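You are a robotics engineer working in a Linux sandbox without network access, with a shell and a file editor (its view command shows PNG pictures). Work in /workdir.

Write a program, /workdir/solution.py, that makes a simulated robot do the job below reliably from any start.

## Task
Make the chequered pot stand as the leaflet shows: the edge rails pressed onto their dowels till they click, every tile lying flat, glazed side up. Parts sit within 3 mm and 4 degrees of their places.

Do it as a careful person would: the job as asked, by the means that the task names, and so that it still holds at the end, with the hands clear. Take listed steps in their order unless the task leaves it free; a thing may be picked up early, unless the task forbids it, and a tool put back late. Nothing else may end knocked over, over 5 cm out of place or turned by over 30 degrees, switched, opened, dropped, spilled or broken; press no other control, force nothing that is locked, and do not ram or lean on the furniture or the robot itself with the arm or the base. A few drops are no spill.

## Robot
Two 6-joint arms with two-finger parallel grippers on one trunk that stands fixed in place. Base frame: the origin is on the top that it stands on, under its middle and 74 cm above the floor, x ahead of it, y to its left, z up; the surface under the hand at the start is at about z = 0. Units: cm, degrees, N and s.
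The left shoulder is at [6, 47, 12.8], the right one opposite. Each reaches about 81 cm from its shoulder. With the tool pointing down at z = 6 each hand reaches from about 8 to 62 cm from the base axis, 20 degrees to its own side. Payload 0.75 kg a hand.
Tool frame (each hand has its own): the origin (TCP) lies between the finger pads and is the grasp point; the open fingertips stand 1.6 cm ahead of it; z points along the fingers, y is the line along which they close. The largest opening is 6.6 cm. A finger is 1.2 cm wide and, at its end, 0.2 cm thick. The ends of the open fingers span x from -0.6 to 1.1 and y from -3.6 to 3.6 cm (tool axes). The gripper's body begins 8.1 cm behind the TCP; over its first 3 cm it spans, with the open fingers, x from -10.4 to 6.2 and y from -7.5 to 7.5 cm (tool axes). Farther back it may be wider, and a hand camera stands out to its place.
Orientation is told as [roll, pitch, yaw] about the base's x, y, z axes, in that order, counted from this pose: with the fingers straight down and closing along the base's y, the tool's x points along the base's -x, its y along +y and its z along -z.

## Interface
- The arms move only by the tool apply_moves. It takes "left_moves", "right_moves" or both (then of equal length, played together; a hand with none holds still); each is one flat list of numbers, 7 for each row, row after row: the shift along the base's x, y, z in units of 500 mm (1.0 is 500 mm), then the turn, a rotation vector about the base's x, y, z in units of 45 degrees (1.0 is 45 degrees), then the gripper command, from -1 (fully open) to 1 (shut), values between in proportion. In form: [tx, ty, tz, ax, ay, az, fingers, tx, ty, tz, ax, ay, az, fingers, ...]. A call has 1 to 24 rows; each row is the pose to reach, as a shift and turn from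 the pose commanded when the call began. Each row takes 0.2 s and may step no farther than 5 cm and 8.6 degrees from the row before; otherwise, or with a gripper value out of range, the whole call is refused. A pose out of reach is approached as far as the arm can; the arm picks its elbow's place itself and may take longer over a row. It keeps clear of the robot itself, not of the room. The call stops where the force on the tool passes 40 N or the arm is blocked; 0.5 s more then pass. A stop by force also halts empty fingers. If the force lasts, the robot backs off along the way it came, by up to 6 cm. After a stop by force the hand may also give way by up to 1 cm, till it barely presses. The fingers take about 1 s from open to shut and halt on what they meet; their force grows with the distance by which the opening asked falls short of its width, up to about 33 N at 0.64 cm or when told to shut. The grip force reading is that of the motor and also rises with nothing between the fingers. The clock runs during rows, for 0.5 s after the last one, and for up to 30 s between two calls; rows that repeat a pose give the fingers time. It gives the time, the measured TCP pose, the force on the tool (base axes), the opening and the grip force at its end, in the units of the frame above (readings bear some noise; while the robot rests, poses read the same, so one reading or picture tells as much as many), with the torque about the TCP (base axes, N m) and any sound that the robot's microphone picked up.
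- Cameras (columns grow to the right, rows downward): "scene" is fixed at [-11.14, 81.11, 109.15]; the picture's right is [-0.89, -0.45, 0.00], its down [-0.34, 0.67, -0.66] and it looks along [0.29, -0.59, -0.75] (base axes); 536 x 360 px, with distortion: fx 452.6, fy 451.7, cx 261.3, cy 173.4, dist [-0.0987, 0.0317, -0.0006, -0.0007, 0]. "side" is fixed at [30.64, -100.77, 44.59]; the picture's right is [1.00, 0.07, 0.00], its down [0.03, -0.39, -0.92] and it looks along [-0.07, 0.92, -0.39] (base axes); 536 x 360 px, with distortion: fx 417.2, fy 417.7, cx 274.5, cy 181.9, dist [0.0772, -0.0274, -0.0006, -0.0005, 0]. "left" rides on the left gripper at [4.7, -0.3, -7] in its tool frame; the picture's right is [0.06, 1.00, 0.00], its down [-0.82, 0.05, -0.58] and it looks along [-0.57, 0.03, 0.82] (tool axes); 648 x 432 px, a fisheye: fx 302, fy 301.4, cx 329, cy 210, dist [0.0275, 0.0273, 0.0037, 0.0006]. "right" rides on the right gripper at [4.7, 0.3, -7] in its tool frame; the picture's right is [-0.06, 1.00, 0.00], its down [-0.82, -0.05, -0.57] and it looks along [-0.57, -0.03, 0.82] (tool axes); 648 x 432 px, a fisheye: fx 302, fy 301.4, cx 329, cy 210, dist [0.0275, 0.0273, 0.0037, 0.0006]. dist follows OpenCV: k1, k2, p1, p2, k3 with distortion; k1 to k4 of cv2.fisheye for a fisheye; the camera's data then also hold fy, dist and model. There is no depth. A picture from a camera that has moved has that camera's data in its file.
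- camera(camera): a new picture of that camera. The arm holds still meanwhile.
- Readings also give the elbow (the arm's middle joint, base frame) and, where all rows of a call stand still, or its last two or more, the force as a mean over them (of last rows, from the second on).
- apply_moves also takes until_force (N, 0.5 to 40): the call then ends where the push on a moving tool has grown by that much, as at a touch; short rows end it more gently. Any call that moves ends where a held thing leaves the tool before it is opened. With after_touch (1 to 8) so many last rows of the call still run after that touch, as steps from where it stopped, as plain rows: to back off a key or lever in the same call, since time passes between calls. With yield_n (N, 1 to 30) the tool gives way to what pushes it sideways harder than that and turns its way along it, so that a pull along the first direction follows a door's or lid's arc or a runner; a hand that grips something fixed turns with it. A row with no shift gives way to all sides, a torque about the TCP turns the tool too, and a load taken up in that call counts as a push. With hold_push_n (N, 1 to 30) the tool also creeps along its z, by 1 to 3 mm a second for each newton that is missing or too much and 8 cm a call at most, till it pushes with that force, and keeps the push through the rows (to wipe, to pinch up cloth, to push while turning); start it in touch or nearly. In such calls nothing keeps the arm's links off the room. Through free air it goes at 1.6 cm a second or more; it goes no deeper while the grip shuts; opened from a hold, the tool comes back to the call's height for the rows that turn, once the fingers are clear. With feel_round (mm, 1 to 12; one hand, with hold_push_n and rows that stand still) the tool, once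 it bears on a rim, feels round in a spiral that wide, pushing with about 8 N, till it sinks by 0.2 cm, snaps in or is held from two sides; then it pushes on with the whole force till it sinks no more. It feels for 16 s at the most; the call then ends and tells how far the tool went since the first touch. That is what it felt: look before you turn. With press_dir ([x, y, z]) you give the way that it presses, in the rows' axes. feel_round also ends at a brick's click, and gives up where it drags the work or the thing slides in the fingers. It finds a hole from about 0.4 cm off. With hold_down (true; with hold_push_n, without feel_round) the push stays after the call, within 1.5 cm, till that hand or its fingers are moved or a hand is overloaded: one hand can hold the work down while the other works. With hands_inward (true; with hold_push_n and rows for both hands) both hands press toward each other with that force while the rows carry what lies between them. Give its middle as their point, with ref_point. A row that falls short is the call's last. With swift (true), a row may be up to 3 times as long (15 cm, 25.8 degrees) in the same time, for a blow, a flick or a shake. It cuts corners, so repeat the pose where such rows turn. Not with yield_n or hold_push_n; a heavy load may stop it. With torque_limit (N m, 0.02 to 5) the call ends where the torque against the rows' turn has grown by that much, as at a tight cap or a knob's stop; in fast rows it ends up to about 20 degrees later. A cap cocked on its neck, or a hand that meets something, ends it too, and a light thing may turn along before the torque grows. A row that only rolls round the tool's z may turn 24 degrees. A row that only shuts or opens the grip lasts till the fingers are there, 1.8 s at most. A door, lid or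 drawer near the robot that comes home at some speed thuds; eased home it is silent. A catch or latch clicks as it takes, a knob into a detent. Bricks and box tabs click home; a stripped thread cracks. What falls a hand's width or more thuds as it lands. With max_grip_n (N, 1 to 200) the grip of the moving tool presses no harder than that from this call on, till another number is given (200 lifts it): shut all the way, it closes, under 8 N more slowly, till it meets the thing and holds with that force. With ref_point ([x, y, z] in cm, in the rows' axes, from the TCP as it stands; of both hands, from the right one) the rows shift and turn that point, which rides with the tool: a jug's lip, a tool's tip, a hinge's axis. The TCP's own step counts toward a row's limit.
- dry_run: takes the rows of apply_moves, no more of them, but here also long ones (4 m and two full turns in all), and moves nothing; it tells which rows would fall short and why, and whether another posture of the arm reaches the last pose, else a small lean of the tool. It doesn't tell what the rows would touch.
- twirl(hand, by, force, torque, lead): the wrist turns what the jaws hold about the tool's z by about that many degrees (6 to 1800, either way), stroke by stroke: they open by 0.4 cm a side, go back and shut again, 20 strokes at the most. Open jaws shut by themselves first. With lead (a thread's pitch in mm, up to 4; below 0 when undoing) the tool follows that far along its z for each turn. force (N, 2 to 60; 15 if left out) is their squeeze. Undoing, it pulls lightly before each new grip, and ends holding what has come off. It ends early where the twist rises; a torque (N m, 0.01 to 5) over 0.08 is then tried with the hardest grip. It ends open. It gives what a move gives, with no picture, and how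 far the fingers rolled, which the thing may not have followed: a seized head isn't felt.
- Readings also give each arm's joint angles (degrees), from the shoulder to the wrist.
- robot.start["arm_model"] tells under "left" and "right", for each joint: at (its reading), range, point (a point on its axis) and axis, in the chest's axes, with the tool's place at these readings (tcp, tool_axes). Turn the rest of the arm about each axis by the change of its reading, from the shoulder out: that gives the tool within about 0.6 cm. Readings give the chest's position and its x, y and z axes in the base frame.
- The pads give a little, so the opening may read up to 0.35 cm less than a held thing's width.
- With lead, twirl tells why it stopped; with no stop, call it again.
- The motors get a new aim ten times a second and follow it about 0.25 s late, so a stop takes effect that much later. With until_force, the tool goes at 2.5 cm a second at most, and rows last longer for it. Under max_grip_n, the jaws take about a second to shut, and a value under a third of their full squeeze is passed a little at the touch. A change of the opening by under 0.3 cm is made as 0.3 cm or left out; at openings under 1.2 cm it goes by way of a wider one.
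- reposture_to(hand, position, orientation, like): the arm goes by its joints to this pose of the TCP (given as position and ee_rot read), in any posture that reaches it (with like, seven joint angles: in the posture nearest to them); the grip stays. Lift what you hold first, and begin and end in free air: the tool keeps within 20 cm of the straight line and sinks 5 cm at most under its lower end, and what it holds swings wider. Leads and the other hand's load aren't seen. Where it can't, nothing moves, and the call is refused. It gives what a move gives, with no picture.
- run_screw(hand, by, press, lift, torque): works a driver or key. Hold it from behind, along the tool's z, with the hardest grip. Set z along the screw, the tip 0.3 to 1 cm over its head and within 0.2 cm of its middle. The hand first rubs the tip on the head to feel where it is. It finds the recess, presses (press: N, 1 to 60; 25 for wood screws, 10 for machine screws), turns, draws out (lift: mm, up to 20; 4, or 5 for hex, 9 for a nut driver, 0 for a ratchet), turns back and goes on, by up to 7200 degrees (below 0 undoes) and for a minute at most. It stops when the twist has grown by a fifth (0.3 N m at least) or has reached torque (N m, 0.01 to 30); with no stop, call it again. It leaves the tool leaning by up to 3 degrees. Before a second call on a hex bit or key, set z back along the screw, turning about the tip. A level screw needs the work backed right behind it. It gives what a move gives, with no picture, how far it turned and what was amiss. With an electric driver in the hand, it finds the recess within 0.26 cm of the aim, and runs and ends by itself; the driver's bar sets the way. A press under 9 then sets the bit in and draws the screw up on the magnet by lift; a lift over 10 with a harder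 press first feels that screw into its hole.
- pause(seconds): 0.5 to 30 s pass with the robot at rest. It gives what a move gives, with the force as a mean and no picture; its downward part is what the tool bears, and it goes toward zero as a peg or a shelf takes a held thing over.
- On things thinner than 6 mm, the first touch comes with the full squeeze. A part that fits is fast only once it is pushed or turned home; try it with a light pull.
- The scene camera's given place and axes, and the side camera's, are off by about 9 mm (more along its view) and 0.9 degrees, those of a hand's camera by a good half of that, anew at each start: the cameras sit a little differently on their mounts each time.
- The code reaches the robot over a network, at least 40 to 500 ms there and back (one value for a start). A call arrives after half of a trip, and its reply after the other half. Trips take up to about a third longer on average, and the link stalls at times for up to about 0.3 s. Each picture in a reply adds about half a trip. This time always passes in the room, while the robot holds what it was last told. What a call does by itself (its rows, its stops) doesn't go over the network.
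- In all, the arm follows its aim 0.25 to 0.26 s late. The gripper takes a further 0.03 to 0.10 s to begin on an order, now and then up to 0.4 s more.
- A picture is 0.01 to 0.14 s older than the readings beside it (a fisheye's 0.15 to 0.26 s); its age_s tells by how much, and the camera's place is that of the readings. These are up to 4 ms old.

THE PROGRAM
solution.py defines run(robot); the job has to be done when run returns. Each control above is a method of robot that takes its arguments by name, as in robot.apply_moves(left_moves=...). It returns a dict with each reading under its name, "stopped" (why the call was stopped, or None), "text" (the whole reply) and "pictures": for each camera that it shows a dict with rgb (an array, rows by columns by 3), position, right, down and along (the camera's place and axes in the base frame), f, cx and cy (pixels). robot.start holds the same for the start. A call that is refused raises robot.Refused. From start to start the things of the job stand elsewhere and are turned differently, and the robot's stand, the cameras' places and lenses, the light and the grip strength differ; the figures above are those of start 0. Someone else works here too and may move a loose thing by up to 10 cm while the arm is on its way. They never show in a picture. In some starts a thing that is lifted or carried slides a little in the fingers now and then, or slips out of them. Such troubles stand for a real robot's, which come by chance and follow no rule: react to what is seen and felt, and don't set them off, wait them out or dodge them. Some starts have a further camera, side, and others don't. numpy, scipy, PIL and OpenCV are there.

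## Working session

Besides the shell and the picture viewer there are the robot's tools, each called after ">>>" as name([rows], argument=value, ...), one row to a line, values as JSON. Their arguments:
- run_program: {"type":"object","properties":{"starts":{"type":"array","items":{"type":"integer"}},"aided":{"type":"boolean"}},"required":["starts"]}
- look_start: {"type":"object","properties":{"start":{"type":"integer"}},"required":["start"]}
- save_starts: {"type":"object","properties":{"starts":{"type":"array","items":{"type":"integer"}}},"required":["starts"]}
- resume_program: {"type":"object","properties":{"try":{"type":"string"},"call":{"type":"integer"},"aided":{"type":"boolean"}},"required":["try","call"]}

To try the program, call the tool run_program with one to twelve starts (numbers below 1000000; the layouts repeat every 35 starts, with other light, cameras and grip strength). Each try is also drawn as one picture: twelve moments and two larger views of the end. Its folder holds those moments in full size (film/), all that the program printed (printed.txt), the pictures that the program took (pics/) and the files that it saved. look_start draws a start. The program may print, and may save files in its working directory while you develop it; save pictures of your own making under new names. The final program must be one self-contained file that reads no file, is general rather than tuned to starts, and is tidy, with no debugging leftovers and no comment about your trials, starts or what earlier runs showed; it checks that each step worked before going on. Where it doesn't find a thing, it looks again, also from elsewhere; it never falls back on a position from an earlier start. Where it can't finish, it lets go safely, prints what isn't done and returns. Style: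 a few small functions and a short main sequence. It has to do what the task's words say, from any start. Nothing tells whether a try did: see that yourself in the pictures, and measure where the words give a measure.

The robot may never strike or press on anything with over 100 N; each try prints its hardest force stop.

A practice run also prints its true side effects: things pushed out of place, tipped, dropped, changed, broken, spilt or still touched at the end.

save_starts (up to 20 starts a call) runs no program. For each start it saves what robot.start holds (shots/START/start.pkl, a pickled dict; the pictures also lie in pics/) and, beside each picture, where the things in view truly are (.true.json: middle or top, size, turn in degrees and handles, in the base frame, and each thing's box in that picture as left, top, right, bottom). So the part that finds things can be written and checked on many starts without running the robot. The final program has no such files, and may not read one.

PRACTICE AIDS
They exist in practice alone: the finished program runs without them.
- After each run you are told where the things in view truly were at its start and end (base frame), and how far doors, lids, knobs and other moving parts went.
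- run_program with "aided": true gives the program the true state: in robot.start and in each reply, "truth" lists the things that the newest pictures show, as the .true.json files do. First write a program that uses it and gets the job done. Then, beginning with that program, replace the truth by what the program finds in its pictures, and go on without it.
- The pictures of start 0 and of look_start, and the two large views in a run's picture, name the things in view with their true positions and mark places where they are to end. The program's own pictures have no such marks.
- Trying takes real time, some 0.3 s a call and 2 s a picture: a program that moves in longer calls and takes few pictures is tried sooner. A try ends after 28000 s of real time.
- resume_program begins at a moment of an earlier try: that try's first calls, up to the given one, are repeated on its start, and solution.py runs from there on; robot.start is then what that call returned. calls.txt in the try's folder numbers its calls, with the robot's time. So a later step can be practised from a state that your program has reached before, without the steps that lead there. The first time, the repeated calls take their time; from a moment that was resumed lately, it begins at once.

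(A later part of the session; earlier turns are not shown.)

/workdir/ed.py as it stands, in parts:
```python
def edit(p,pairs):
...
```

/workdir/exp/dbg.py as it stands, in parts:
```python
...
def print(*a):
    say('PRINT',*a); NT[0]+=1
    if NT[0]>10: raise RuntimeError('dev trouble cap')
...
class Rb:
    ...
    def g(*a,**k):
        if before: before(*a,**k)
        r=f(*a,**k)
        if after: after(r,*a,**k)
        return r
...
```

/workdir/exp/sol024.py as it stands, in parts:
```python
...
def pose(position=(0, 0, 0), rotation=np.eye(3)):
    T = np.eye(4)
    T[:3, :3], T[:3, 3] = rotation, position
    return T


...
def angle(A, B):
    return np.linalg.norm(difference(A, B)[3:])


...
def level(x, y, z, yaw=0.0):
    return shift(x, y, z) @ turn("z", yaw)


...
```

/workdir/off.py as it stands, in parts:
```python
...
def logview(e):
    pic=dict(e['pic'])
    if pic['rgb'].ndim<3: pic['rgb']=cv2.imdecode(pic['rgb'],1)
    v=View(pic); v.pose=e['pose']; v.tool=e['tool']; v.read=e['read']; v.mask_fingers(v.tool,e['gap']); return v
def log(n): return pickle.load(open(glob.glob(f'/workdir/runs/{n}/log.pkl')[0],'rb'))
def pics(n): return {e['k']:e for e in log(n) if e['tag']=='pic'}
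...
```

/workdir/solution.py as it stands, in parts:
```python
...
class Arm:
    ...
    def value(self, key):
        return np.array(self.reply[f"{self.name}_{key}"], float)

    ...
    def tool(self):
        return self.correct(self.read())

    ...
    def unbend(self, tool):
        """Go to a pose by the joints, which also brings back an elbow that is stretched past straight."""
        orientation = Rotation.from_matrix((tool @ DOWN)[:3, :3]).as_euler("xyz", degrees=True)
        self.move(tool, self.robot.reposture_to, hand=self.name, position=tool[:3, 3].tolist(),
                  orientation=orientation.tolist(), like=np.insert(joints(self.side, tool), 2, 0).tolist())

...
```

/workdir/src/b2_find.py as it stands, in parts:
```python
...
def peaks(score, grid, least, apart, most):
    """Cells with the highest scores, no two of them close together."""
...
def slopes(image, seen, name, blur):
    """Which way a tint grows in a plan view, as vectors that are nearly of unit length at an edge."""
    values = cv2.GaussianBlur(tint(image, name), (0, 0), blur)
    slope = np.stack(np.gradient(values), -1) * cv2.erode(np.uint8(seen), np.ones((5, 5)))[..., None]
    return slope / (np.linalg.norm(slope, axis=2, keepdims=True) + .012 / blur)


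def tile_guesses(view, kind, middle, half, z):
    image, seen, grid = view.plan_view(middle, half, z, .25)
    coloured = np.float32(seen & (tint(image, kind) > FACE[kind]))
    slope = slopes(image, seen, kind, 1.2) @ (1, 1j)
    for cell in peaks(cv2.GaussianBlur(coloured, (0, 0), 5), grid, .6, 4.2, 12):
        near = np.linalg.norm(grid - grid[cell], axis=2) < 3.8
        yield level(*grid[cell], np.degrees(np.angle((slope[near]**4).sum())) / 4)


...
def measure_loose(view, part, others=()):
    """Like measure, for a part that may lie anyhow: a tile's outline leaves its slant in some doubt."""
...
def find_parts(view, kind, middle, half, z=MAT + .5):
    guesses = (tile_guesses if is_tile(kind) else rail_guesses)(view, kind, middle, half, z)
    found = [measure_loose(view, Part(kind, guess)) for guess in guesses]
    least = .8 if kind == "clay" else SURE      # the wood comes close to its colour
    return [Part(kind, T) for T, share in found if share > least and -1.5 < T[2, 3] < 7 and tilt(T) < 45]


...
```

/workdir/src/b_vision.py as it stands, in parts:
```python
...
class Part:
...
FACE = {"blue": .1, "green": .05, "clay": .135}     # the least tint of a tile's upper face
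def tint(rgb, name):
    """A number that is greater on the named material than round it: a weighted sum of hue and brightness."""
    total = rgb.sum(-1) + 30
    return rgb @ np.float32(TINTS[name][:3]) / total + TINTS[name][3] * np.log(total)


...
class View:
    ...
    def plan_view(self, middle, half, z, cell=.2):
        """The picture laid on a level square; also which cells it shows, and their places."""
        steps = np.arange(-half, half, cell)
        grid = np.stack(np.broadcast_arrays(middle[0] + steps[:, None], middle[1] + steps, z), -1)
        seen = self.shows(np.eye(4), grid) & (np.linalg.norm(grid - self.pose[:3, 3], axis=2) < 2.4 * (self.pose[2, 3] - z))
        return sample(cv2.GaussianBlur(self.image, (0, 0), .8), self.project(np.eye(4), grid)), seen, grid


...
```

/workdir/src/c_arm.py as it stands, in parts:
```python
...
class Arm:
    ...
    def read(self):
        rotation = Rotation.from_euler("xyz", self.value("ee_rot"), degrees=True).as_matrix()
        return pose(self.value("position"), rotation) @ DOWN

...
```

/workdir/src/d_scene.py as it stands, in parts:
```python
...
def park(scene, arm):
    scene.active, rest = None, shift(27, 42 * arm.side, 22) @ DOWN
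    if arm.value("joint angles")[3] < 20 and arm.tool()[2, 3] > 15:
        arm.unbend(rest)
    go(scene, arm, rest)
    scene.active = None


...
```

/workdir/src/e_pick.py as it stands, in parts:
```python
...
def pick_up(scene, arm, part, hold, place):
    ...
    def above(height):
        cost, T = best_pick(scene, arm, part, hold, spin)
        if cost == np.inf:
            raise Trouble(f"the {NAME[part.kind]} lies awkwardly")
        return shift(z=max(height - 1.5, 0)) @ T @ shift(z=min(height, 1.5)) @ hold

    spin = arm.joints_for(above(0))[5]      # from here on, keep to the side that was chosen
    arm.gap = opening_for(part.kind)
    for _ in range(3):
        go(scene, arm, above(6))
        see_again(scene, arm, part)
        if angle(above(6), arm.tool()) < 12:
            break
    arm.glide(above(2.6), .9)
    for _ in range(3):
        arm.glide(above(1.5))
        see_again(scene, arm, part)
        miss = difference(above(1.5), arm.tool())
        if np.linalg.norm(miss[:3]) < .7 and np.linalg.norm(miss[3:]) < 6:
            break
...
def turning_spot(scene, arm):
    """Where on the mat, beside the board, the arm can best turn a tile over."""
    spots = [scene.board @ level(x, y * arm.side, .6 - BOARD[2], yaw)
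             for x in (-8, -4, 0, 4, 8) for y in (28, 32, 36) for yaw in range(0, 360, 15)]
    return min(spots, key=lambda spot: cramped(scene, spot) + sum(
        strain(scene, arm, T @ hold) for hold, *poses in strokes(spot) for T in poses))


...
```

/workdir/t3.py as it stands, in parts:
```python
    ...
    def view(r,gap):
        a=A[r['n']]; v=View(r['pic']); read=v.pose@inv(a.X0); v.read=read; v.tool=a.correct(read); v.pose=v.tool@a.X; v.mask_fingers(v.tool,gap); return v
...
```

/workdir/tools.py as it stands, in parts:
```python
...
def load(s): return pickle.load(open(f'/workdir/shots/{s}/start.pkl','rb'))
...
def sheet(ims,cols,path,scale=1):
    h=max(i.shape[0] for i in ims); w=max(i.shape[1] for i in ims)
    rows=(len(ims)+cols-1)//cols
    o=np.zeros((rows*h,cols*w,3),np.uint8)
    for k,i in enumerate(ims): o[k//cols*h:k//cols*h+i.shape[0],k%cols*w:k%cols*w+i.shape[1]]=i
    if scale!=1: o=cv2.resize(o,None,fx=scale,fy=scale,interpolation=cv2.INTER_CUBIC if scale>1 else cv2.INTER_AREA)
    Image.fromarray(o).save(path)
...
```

```bash
cd /workdir && cat > /tmp/tg.py <<'E'
import sys; sys.path.insert(0,'/workdir')
from off import *
import off
from multiprocessing import Pool
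old=off.tile_guesses
def new(view, kind, middle, half, z):
    image, seen, grid = view.plan_view(middle, half, z, .25)
    coloured = seen * np.clip((tint(image, kind) - FACE[kind]) / .06 + .6, 0, 1)
    slope = slopes(image, seen, kind, 1.2) @ (1, 1j)
    for cell in peaks(cv2.GaussianBlur(coloured, (0, 0), 5), grid, .6, 4.2, 12):
        near = np.linalg.norm(grid - grid[cell], axis=2) < 3.8
        yield level(*grid[cell], np.degrees(np.angle((slope[near]**4).sum())) / 4)
def job(n):
    out=[]; L=[e for e in log(n) if e['tag']=='pic']
    ps=[e for e in L if e['where'].endswith('survey')] + ([e for e in L if e['where'].endswith('turn_over')] if n.startswith('025') else [])
    cnt={}
    for e in ps:
        v=logview(e)
        for kind in ('blue','green','clay'):
            r=[]
            for f in (old,new):
                off.tile_guesses=f
                P=find_parts(v,kind,v.pose[:2,3],32)
                ok=[p for p in P if any(np.hypot(*(p.pose[:2,3]-t['centre'][:2]))<2.5 and 'tile' in t['name'] and (t['tilt']>150)==(kind=='clay') for t in e['truth'] or [])]
                r+=[len(ok),len(P)-len(ok)]
            cnt[kind]=cnt.get(kind,0)+np.array(r)
    return n,cnt
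if __name__=='__main__':
    import os
    names=[d for d in sorted(os.listdir('/workdir/runs')) if d[:3] in('024','025')]
    with Pool(6) as p:
        for r in p.imap(job,names): print(r)
E
nproc; time OMP_NUM_THREADS=1 python3 /tmp/tg.py
```

```text
2
('024_start10', {'blue': array([20,  0, 20,  0]), 'green': array([21,  0, 21,  0]), 'clay': array([0, 1, 0, 1])})
('024_start11', {'blue': array([20,  0, 20,  0]), 'green': array([22,  0, 22,  0]), 'clay': array([0, 0, 0, 1])})
('024_start12', {'blue': array([23,  0, 23,  0]), 'green': array([22,  0, 22,  0]), 'clay': array([0, 0, 0, 0])})
('024_start13', {'blue': array([23,  0, 23,  0]), 'green': array([19,  0, 19,  0]), 'clay': array([0, 0, 0, 0])})
('024_start14', {'blue': array([20,  0, 20,  0]), 'green': array([20,  1, 20,  1]), 'clay': array([0, 1, 0, 0])})
('024_start15', {'blue': array([19,  0, 19,  0]), 'green': array([22,  1, 22,  1]), 'clay': array([0, 0, 0, 0])})
('024_start16', {'blue': array([23,  0, 23,  0]), 'green': array([20,  0, 20,  0]), 'clay': array([0, 0, 0, 0])})
('024_start17', {'blue': array([19,  0, 20,  0]), 'green': array([20,  0, 20,  0]), 'clay': array([0, 0, 0, 0])})
('024_start19', {'blue': array([17,  0, 17,  0]), 'green': array([23,  0, 23,  0]), 'clay': array([0, 0, 0, 0])})
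('024_start33', {})
('024_start7', {'blue': array([20,  0, 20,  0]), 'green': array([24,  0, 24,  0]), 'clay': array([0, 0, 0, 0])})
('024_start9', {'blue': array([21,  0, 21,  0]), 'green': array([22,  1, 22,  1]), 'clay': array([0, 0, 0, 0])})
('025_start3', {'blue': array([25,  0, 25,  0]), 'green': array([27,  0, 27,  0]), 'clay': array([2, 0, 2, 0])})
('025_start33', {'blue': array([23,  0, 23,  0]), 'green': array([21,  1, 22,  1]), 'clay': array([2, 0, 2, 0])})
('025_start7', {'blue': array([25,  0, 25,  0]), 'green': array([29,  0, 29,  0]), 'clay': array([1, 0, 1, 0])})
('025_start9', {'blue': array([23,  0, 23,  0]), 'green': array([25,  0, 25,  0]), 'clay': array([1, 0, 1, 0])})
real	0m44.005s
user	1m25.456s
sys	0m1.131s
```

```bash
cd /workdir && grep -E 'PRINT|TURN|look_round' runs/025_start7/out.txt | cut -c1-200; python3 - <<'E'
import sys; sys.path.insert(0,'/tmp')
from tg import *
L=[e for e in log('025_start7') if e['tag']=='pic' and e['where'].endswith('turn_over')]
for e in L:
    v=logview(e); tr=[t for t in e['truth'] if t['tilt']>150]
    print(e['k'],[(t['centre']) for t in tr])
    for f in (old,new):
        G=list(f(v,'clay',v.pose[:2,3],32,1.7))
        print('  ',len(G),[ (np.round(g[:2,3],1).tolist(),round(measure_loose(v,Part('clay',g))[1],2)) for g in G][:12])
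E
```

```text
[46 96.2] TURN blue [ 34.99 -26.43   1.55]
[93 190.1]  look_round right [ 29. -27.  45.] {'blue': 5, 'green': 6, 'clay': 1, 'long': 2, 'short': 2}
[93 190.1]   TURNED [ 29.25 -26.86] [('blue ', [29.5, -27.1, 1.8], -45.0, 180)] [('clay', array([ 29.23, -26.95,   1.89]))]
[93 190.1] TURN clay [ 29.23 -26.95   1.89]
[140 276.5]  look_round right [ 29. -27.  45.] {'blue': 6, 'green': 6, 'clay': 0, 'long': 2, 'short': 2}
[140 276.5]   TURNED [ 29.25 -26.86] [('blue ', [29.6, -27.1, 1.8], 135.0, 0)] [('blue', array([ 29.31, -27.01,   1.63]))]
[140 276.5] TURN blue [32.6  33.61  1.71]
[189 380.6]  look_round left [29. 33. 45.] {'blue': 5, 'green': 6, 'clay': 0, 'long': 2, 'short': 2}
[189 380.6]   TURNED [29.08 33.14] [('blue ', [28.7, 33.0, 1.8], -45.0, 180)] []
[191 386.9] PRINT Not done: 6 x blue tile not fitted, 6 x green tile not fitted, 2 x long rail not fitted, 2 x short rail not fitted.
30 [[29.5, -27.1, 1.8]]
   1 [([29.1, -27.2], np.float64(1.0))]
   1 [([29.1, -26.9], np.float64(1.0))]
39 []
   1 [([-2.5, -38.9], np.float64(0.3))]
   0 []
48 [[28.7, 33.0, 1.8]]
   12 [([53.7, 50.7], np.float64(0.0)), ([56.0, 41.7], np.float64(0.0)), ([56.0, 46.0], np.float64(0.0)), ([57.0, 53.5], np.float64(0.0)), ([58.5, 49.5], np.float64(0.0)), ([53.0, 55.0], np.float64(0.0)), ([44.2, 54.5], np.float64(0.0)), ([46.2, 50.7], np.float64(0.0)), ([37.2, 56.5], np.float64(0.08)), ([50.0, 48.7], np.float64(0.15)), ([48.7, 54.7], np.float64(0.0)), ([58.5, 57.5], np.float64(0.23))]
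   12 [([58.7, 44.2], np.float64(0.0)), ([58.7, 40.0], np.float64(0.0)), ([7.0, 62.0], np.float64(0.1)), ([54.5, 40.7], np.float64(0.25)), ([54.5, 45.0], np.float64(0.17)), ([57.2, 48.2], np.float64(0.0)), ([53.0, 49.0], np.float64(0.0)), ([45.2, 49.2], np.float64(0.25)), ([55.7, 52.2], np.float64(0.0)), ([54.2, 56.2], np.float64(0.06)), ([49.2, 51.0], np.float64(0.0)), ([36.2, 62.0], np.float64(0.55))]
```

```bash
cd /workdir && python3 - <<'E'
import sys; sys.path.insert(0,'/tmp')
from tg import *
e=pics('025_start7')[48]; v=logview(e)
image,seen,grid=v.plan_view(v.pose[:2,3],32,1.7,.25)
t=tint(image,'clay')*seen
b=cv2.GaussianBlur(t,(0,0),5)
for c in peaks(b,grid,.1,4.2,14): print(grid[c][:2],round(float(b[c]),3))
sheet([np.uint8(image*seen[...,None]),np.uint8(np.clip(t*1000,0,255))[...,None].repeat(3,2)],2,'v/a.png',2)
E
```

```text
[28.72 33.2 ] 0.214
[36.47 61.95] 0.174
[ 7.22 61.95] 0.17
[58.72 43.95] 0.162
[58.72 39.7 ] 0.161
[54.97 41.7 ] 0.158
[58.72 48.2 ] 0.158
[54.97 45.95] 0.158
[44.97 49.2 ] 0.157
[54.72 50.2 ] 0.157
[57.72 53.2 ] 0.156
[49.22 49.2 ] 0.156
[54.22 55.95] 0.155
[43.47 53.2 ] 0.154
```

View /workdir/v/a.png

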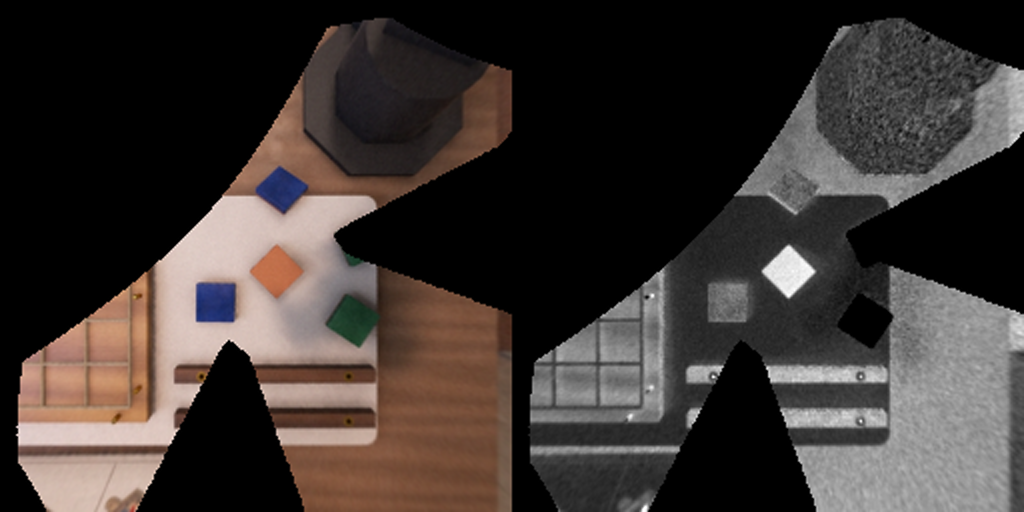

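```bash
cd /workdir && python3 - <<'E'
import re
s=open('/tmp/tg.py').read()
s=s.replace("""    coloured = seen * np.clip((tint(image, kind) - FACE[kind]) / .06 + .6, 0, 1)
""","""    values = tint(image, kind)
    coloured = np.float32(seen & (values > FACE[kind]))
    strength = cv2.GaussianBlur(coloured * values, (0, 0), 5) * (cv2.GaussianBlur(coloured, (0, 0), 5) > .6)
""").replace("peaks(cv2.GaussianBlur(coloured, (0, 0), 5), grid, .6, 4.2, 12)","peaks(strength, grid, .01, 4.2, 12)").replace('Pool(6)','Pool(2)')
open('/tmp/tg.py','w').write(s)
E
time OMP_NUM_THREADS=1 python3 /tmp/tg.py; grep -E 'REPOST|PRINT|!!' runs/025_start9/out.txt | cut -c1-700 | head
```

```text
('024_start10', {'blue': array([20,  0, 20,  0]), 'green': array([21,  0, 21,  0]), 'clay': array([0, 1, 0, 1])})
('024_start11', {'blue': array([20,  0, 20,  0]), 'green': array([22,  0, 22,  0]), 'clay': array([0, 0, 0, 0])})
('024_start12', {'blue': array([23,  0, 23,  0]), 'green': array([22,  0, 22,  0]), 'clay': array([0, 0, 0, 0])})
('024_start13', {'blue': array([23,  0, 23,  0]), 'green': array([19,  0, 19,  0]), 'clay': array([0, 0, 0, 0])})
('024_start14', {'blue': array([20,  0, 20,  0]), 'green': array([20,  1, 19,  1]), 'clay': array([0, 1, 0, 1])})
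('024_start15', {'blue': array([19,  0, 19,  0]), 'green': array([22,  1, 22,  1]), 'clay': array([0, 0, 0, 0])})
('024_start16', {'blue': array([23,  0, 23,  0]), 'green': array([20,  0, 20,  0]), 'clay': array([0, 0, 0, 0])})
('024_start17', {'blue': array([19,  0, 18,  0]), 'green': array([20,  0, 20,  0]), 'clay': array([0, 0, 0, 0])})
('024_start19', {'blue': array([17,  0, 17,  0]), 'green': array([23,  0, 23,  0]), 'clay': array([0, 0, 0, 0])})
('024_start33', {})
('024_start7', {'blue': array([20,  0, 20,  0]), 'green': array([24,  0, 24,  0]), 'clay': array([0, 0, 0, 0])})
('024_start9', {'blue': array([21,  0, 21,  0]), 'green': array([22,  1, 22,  1]), 'clay': array([0, 0, 0, 0])})
('025_start3', {'blue': array([25,  0, 25,  0]), 'green': array([27,  0, 27,  0]), 'clay': array([2, 0, 2, 0])})
('025_start33', {'blue': array([23,  0, 23,  0]), 'green': array([21,  1, 21,  1]), 'clay': array([2, 0, 2, 0])})
('025_start7', {'blue': array([25,  0, 25,  0]), 'green': array([29,  0, 29,  0]), 'clay': array([1, 0, 2, 0])})
('025_start9', {'blue': array([23,  0, 23,  0]), 'green': array([25,  0, 25,  0]), 'clay': array([1, 0, 1, 0])})
[1 2.8] REPOSTURE {'hand': 'left', 'position': [27.0, 42.0, 22.0], 'orientation': [0.0, -1.2722218725854067e-14, 0.0], 'like': [13.392497753751101, -27.269638652133587, 0.0, 117.6800252936081, -1.6252555975924207e-15, 89.5896133585255, 13.3924977537511]} time: 5.7 | left_position: [37.61, 7.13, 26.4] | left_ee_rot: [-1.6, -1.1, 0.0] | left_force: [1.8, -4.1, 1.3] | left_torque: [-0.21, -0.16, 0.04] | left_opening: 6.61 | left_gripper_force: 0.2 | left_joint angles: [51.5, 49.7, 0.0, 1.8, 0.2, 126.6, 51.6] | left_elbow: [22.6, 26.11, 27.71] | right_position: [26.95, -41.94, 22.0] | right_ee_rot: [-0.1, 0.7, -0.1] | right_force: [4.4, 0.6,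 4.0] | right_torque: [-0.15, 0.25, 0.02] | right_openi
[2 11.7]    !! None stopped in row 24 (left hand): the arm was blocked; the commanded pose is now the measured one
[2 11.7] PRINT Setback: stopped in row 24 (left hand): the arm was blocked; the commanded pose is now the measured one.
[5 15.1] REPOSTURE {'hand': 'left', 'position': [27.0, 42.0, 22.0], 'orientation': [0.0, -1.2722218725854067e-14, 0.0], 'like': [13.392497753751101, -27.269638652133587, 0.0, 117.6800252936081, -1.6252555975924207e-15, 89.5896133585255, 13.3924977537511]} time: 18.1 | left_position: [27.12, 41.92, 21.59] | left_ee_rot: [0.2, 1.1, -0.1] | left_force: [6.2, -2.6, 4.2] | left_torque: [0.09, 0.26, 0.02] | left_opening: 6.61 | left_gripper_force: 0.0 | left_joint angles: [13.5, -26.1, 0.0, 117.7, 0.1, 89.6, 13.3] | left_elbow: [-1.71, 48.79, 42.4] | right_position: [26.93, -42.04, 21.96] | right_ee_rot: [0.0, 0.7, -0.2] | right_force: [-0.9, 0.8, 1.3] | right_torque: [-0.1, 0.2, 0.01] | right_ope
[86 189.7] PRINT Setback: the fingers missed the blue tile.
[128 271.7] PRINT Setback: the fingers missed the upturned tile.
[171 357.7] PRINT Setback: the fingers missed the upturned tile.
[215 451.2] PRINT Setback: the fingers missed the upturned tile.
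[319 674.4] PRINT Not done: 6 x blue tile not fitted, 6 x green tile not fitted, 2 x long rail not fitted, 2 x short rail not fitted.
real	0m42.348s
user	1m19.299s
sys	0m0.918s
```

```bash
cd /workdir && python3 - <<'E'
from off import *
print(load(9)['text'][:900] if 'text' in load(9) else {k:v for k,v in load(9).items() if 'left' in k})
for n in ('025_start9','024_start9'):
  L=log(n)
  for e in L[:8]:
    if e['tag']=='play' and e['n']=='left': print(n,e['call'],e['where'],e['rows'],e['reply']['time'],e['reply']['left_position'],e['reply']['left_joint angles'],e['reply']['stopped'],e['aim'][:3,3])
import os
for s in sorted(map(int,os.listdir('shots'))):
    d=load(s)
    if min(d['left_joint angles'][3],d['right_joint angles'][3])<28: print(s,d['left_position'],d['left_joint angles'],d['right_position'],d['right_joint angles'])
E
cat runs/025_start9/calls.txt | head -8 | cut -c1-400
```

```text
time: 0.0
left_position: [29.01, -0.22, 22.6]
left_ee_rot: [0.5, 0.3, -0.1]
left_force: [-0.3, 0.6, -0.3]
left_torque: [0.03, -0.01, 0.01]
left_opening: 6.61
left_gripper_force: 0.1
left_joint angles: [64.0, 49.5, 0.0, 10.8, 0.1, 120.3, 63.9]
left_elbow: [17.69, 22.99, 27.7]
right_position: [28.18, -30.96, 31.03]
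right_ee_rot: [-0.3, 0.3, 0.1]
right_force: [0.4, -0.3, -0.7]
right_torque: [-0.01, 0.0, -0.02]
right_opening: 6.61
right_gripper_force: 0.0
right_joint angles: [35.9, -14.0, 0.0, 89.2, 0.0, 105.3, 35.7]
right_elbow: [4.8, -47.89, 43.39]
chest position: [0.01, -0.0, 12.79]
chest axes: [[1.0, 0.0, 0.0], [0.0, 1.0, 0.0], [0.0, 0.0, 1.0]]
025_start9 2 calibrate>park 27 11.7 [44.01, 13.29, 25.97] [41.4, 49.4, 0.0, 3.4, 0.5, 126.5, 41.9] stopped in row 24 (left hand): the arm was blocked; the commanded pose is now the measured one [44.01 13.29 25.97]
025_start9 3 recover 3 12.9 [43.71, 13.59, 27.68] [41.4, 46.7, 0.0, 5.1, 0.5, 125.6, 41.9] None [43.35 13.88 29.01]
025_start9 4 recover 2 14.0 [43.42, 13.85, 29.0] [41.4, 44.6, 0.0, 6.3, 0.3, 125.1, 41.9] None [43.02 14.16 30.28]
025_start9 6 calibrate>park 2 19.2 [27.1, 41.93, 21.57] [13.4, -26.2, 0.0, 117.8, 0.1, 89.6, 13.3] None [27. 42. 22.]
024_start9 2 calibrate>park 19 7.7 [41.62, 10.52, 25.68] [45.5, 50.1, 0.0, 2.7, 0.6, 126.5, 46.0] stopped in row 19 (left hand): the arm was blocked; the commanded pose is now the measured one [41.62 10.52 25.68]
024_start9 3 recover 3 9.0 [41.31, 10.85, 27.45] [45.4, 46.8, 0.0, 5.4, 0.8, 125.2, 46.0] None [41.01 11.14 28.72]
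024_start9 4 recover 2 10.0 [41.08, 11.1, 28.53] [45.4, 45.1, 0.0, 6.3, 0.8, 124.9, 46.0] None [40.74 11.41 29.88]
024_start9 6 calibrate>park 16 12.3 [41.02, 11.15, 28.62] [45.5, 45.7, 0.0, 4.8, 0.7, 125.7, 46.0] None [41.02 11.15 28.62]
024_start9 7 recover 3 13.6 [40.63, 11.52, 30.51] [45.4, 43.3, 0.0, 5.4, 0.9, 125.1, 46.0] None [40.28 11.9  31.64]
024_start9 8 recover 2 14.7 [40.55, 11.68, 31.11] [45.4, 40.6, 0.0, 9.4, 0.8, 123.2, 46.0] None [40.04 12.15 32.51]
9 [29.01, -0.22, 22.6] [64.0, 49.5, 0.0, 10.8, 0.1, 120.3, 63.9] [28.18, -30.96, 31.03] [35.9, -14.0, 0.0, 89.2, 0.0, 105.3, 35.7]
10 [35.26, 3.48, 22.62] [56.1, 48.2, 0.0, 13.5, 0.0, 119.2, 56.0] [33.12, -31.35, 27.13] [30.0, -8.0, 0.0, 90.8, 0.0, 97.7, 29.9]
23 [35.22, 4.12, 22.62] [55.7, 41.8, 0.0, 25.9, 0.1, 113.2, 55.7] [32.1, -31.78, 29.04] [30.3, -9.6, 0.0, 88.8, 0.0, 101.2, 30.1]
30 [29.01, 0.71, 22.59] [63.6, 40.7, 0.0, 27.9, 0.0, 112.3, 63.4] [30.48, -28.63, 32.56] [36.9, -7.1, 0.0, 79.2, 0.0, 108.3, 36.6]
37 [29.04, 0.27, 22.59] [63.7, 43.3, 0.0, 23.1, 0.1, 114.5, 63.6] [36.43, -39.89, 27.2] [13.2, -8.0, 0.0, 90.7, -0.1, 97.9, 13.1]
1 2.8 s apply_moves
2 5.7 s reposture_to
3 11.7 s apply_moves
4 12.9 s apply_moves
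5 14.0 s apply_moves
6 15.1 s apply_moves
7 18.1 s reposture_to
8 19.2 s apply_moves
```

```bash
cd /workdir && python3 - <<'E'
from ed import edit
edit('b2_find.py',[("""    coloured = np.float32(seen & (tint(image, kind) > FACE[kind]))
""","""    values = tint(image, kind)
    coloured = np.float32(seen & (values > FACE[kind]))
    strength = cv2.GaussianBlur(coloured * values, (0, 0), 5) * (cv2.GaussianBlur(coloured, (0, 0), 5) > .6)
"""),("peaks(cv2.GaussianBlur(coloured, (0, 0), 5), grid, .6, 4.2, 12)","peaks(strength, grid, .01, 4.2, 12)")])
edit('d_scene.py',[("""    if arm.value("joint angles")[3] < 20 and arm.tool()[2, 3] > 15:
        arm.unbend(rest)
""","""    for _ in range(3):
        if arm.value("joint angles")[3] < 20 and arm.tool()[2, 3] > 15:
            arm.unbend(rest)
""")])
edit('e_pick.py',[("for x in (-8, -4, 0, 4, 8) for y in (28, 32, 36)","for x in (-12, -8, -4, 0, 4, 8) for y in (28, 32, 36)")])
E
grep -h PRINT runs/02[34]_*/out.txt | sed 's/^\[[^]]*\] //' | sort | uniq -c | sort -rn | cut -c1-170; ./mk.sh exp/dbg.py; cp solution.py exp/sol026.py
```

```text
     15 PRINT All rails have clicked and all tiles lie flat.
      8 PRINT Setback: the hand cameras' views of the board don't agree.
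      5 PRINT Setback: the green tile isn't where it was.
      4 PRINT Setback: the fingers missed the green tile.
      4 PRINT Setback: stopped in row 5 (left hand): the held thing left the tool; the commanded pose is now the measured one.
      3 PRINT Setback: the long rail isn't where it was.
      3 PRINT Setback: the fingers missed the long rail.
      3 PRINT Setback: no arm can bring a blue tile to its place.
      2 PRINT Setback: stopped in row 6 (left hand): the held thing left the tool; the commanded pose is now the measured one.
      2 PRINT Setback: stopped in row 1 (right hand): the held thing left the tool; the commanded pose is now the measured one.
      2 PRINT Setback: left hand out of reach, approached as far as the arm can.
      2 PRINT Giving up: the work doesn't get on.
      1 PRINT Setback: the long rail isn't on its dowels.
      1 PRINT Setback: the long rail doesn't go onto its dowels.
      1 PRINT Setback: the green tile doesn't sit well in the fingers.
      1 PRINT Setback: the blue tile lies awkwardly.
      1 PRINT Setback: the blue tile isn't where it was.
      1 PRINT Setback: stopped in row 5 (right hand): the held thing left the tool; the commanded pose is now the measured one.
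      1 PRINT Setback: stopped in row 4 (right hand): the held thing left the tool; the commanded pose is now the measured one.
      1 PRINT Setback: stopped in row 4 (left hand): the held thing left the tool; the commanded pose is now the measured one.
      1 PRINT Setback: stopped in row 3 (left hand): the held thing left the tool; the commanded pose is now the measured one.
      1 PRINT Setback: stopped in row 2 (left hand): the force on the tool passed its limit at 40 N (the readings are from after the stop); the commanded pose is now the 
      1 PRINT Setback: stopped in row 19 (left hand): the arm was blocked; the commanded pose is now the measured one.
      1 PRINT Setback: stopped in row 11 (right hand): the held thing left the tool; the commanded pose is now the measured one.
      1 PRINT Setback: stopped in row 11 (left hand): the held thing left the tool; the commanded pose is now the measured one.
      1 PRINT Setback: stopped in row 10 (left hand): the held thing left the tool; the commanded pose is now the measured one.
      1 PRINT Not done: 6 x blue tile not fitted, 6 x green tile not fitted, 2 x long rail not fitted, 2 x short rail not fitted.
      1 PRINT Not done: 6 x blue tile not fitted, 6 x green tile not fitted, 1 x long rail not fitted, 2 x short rail not fitted.
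1628 solution.py
```

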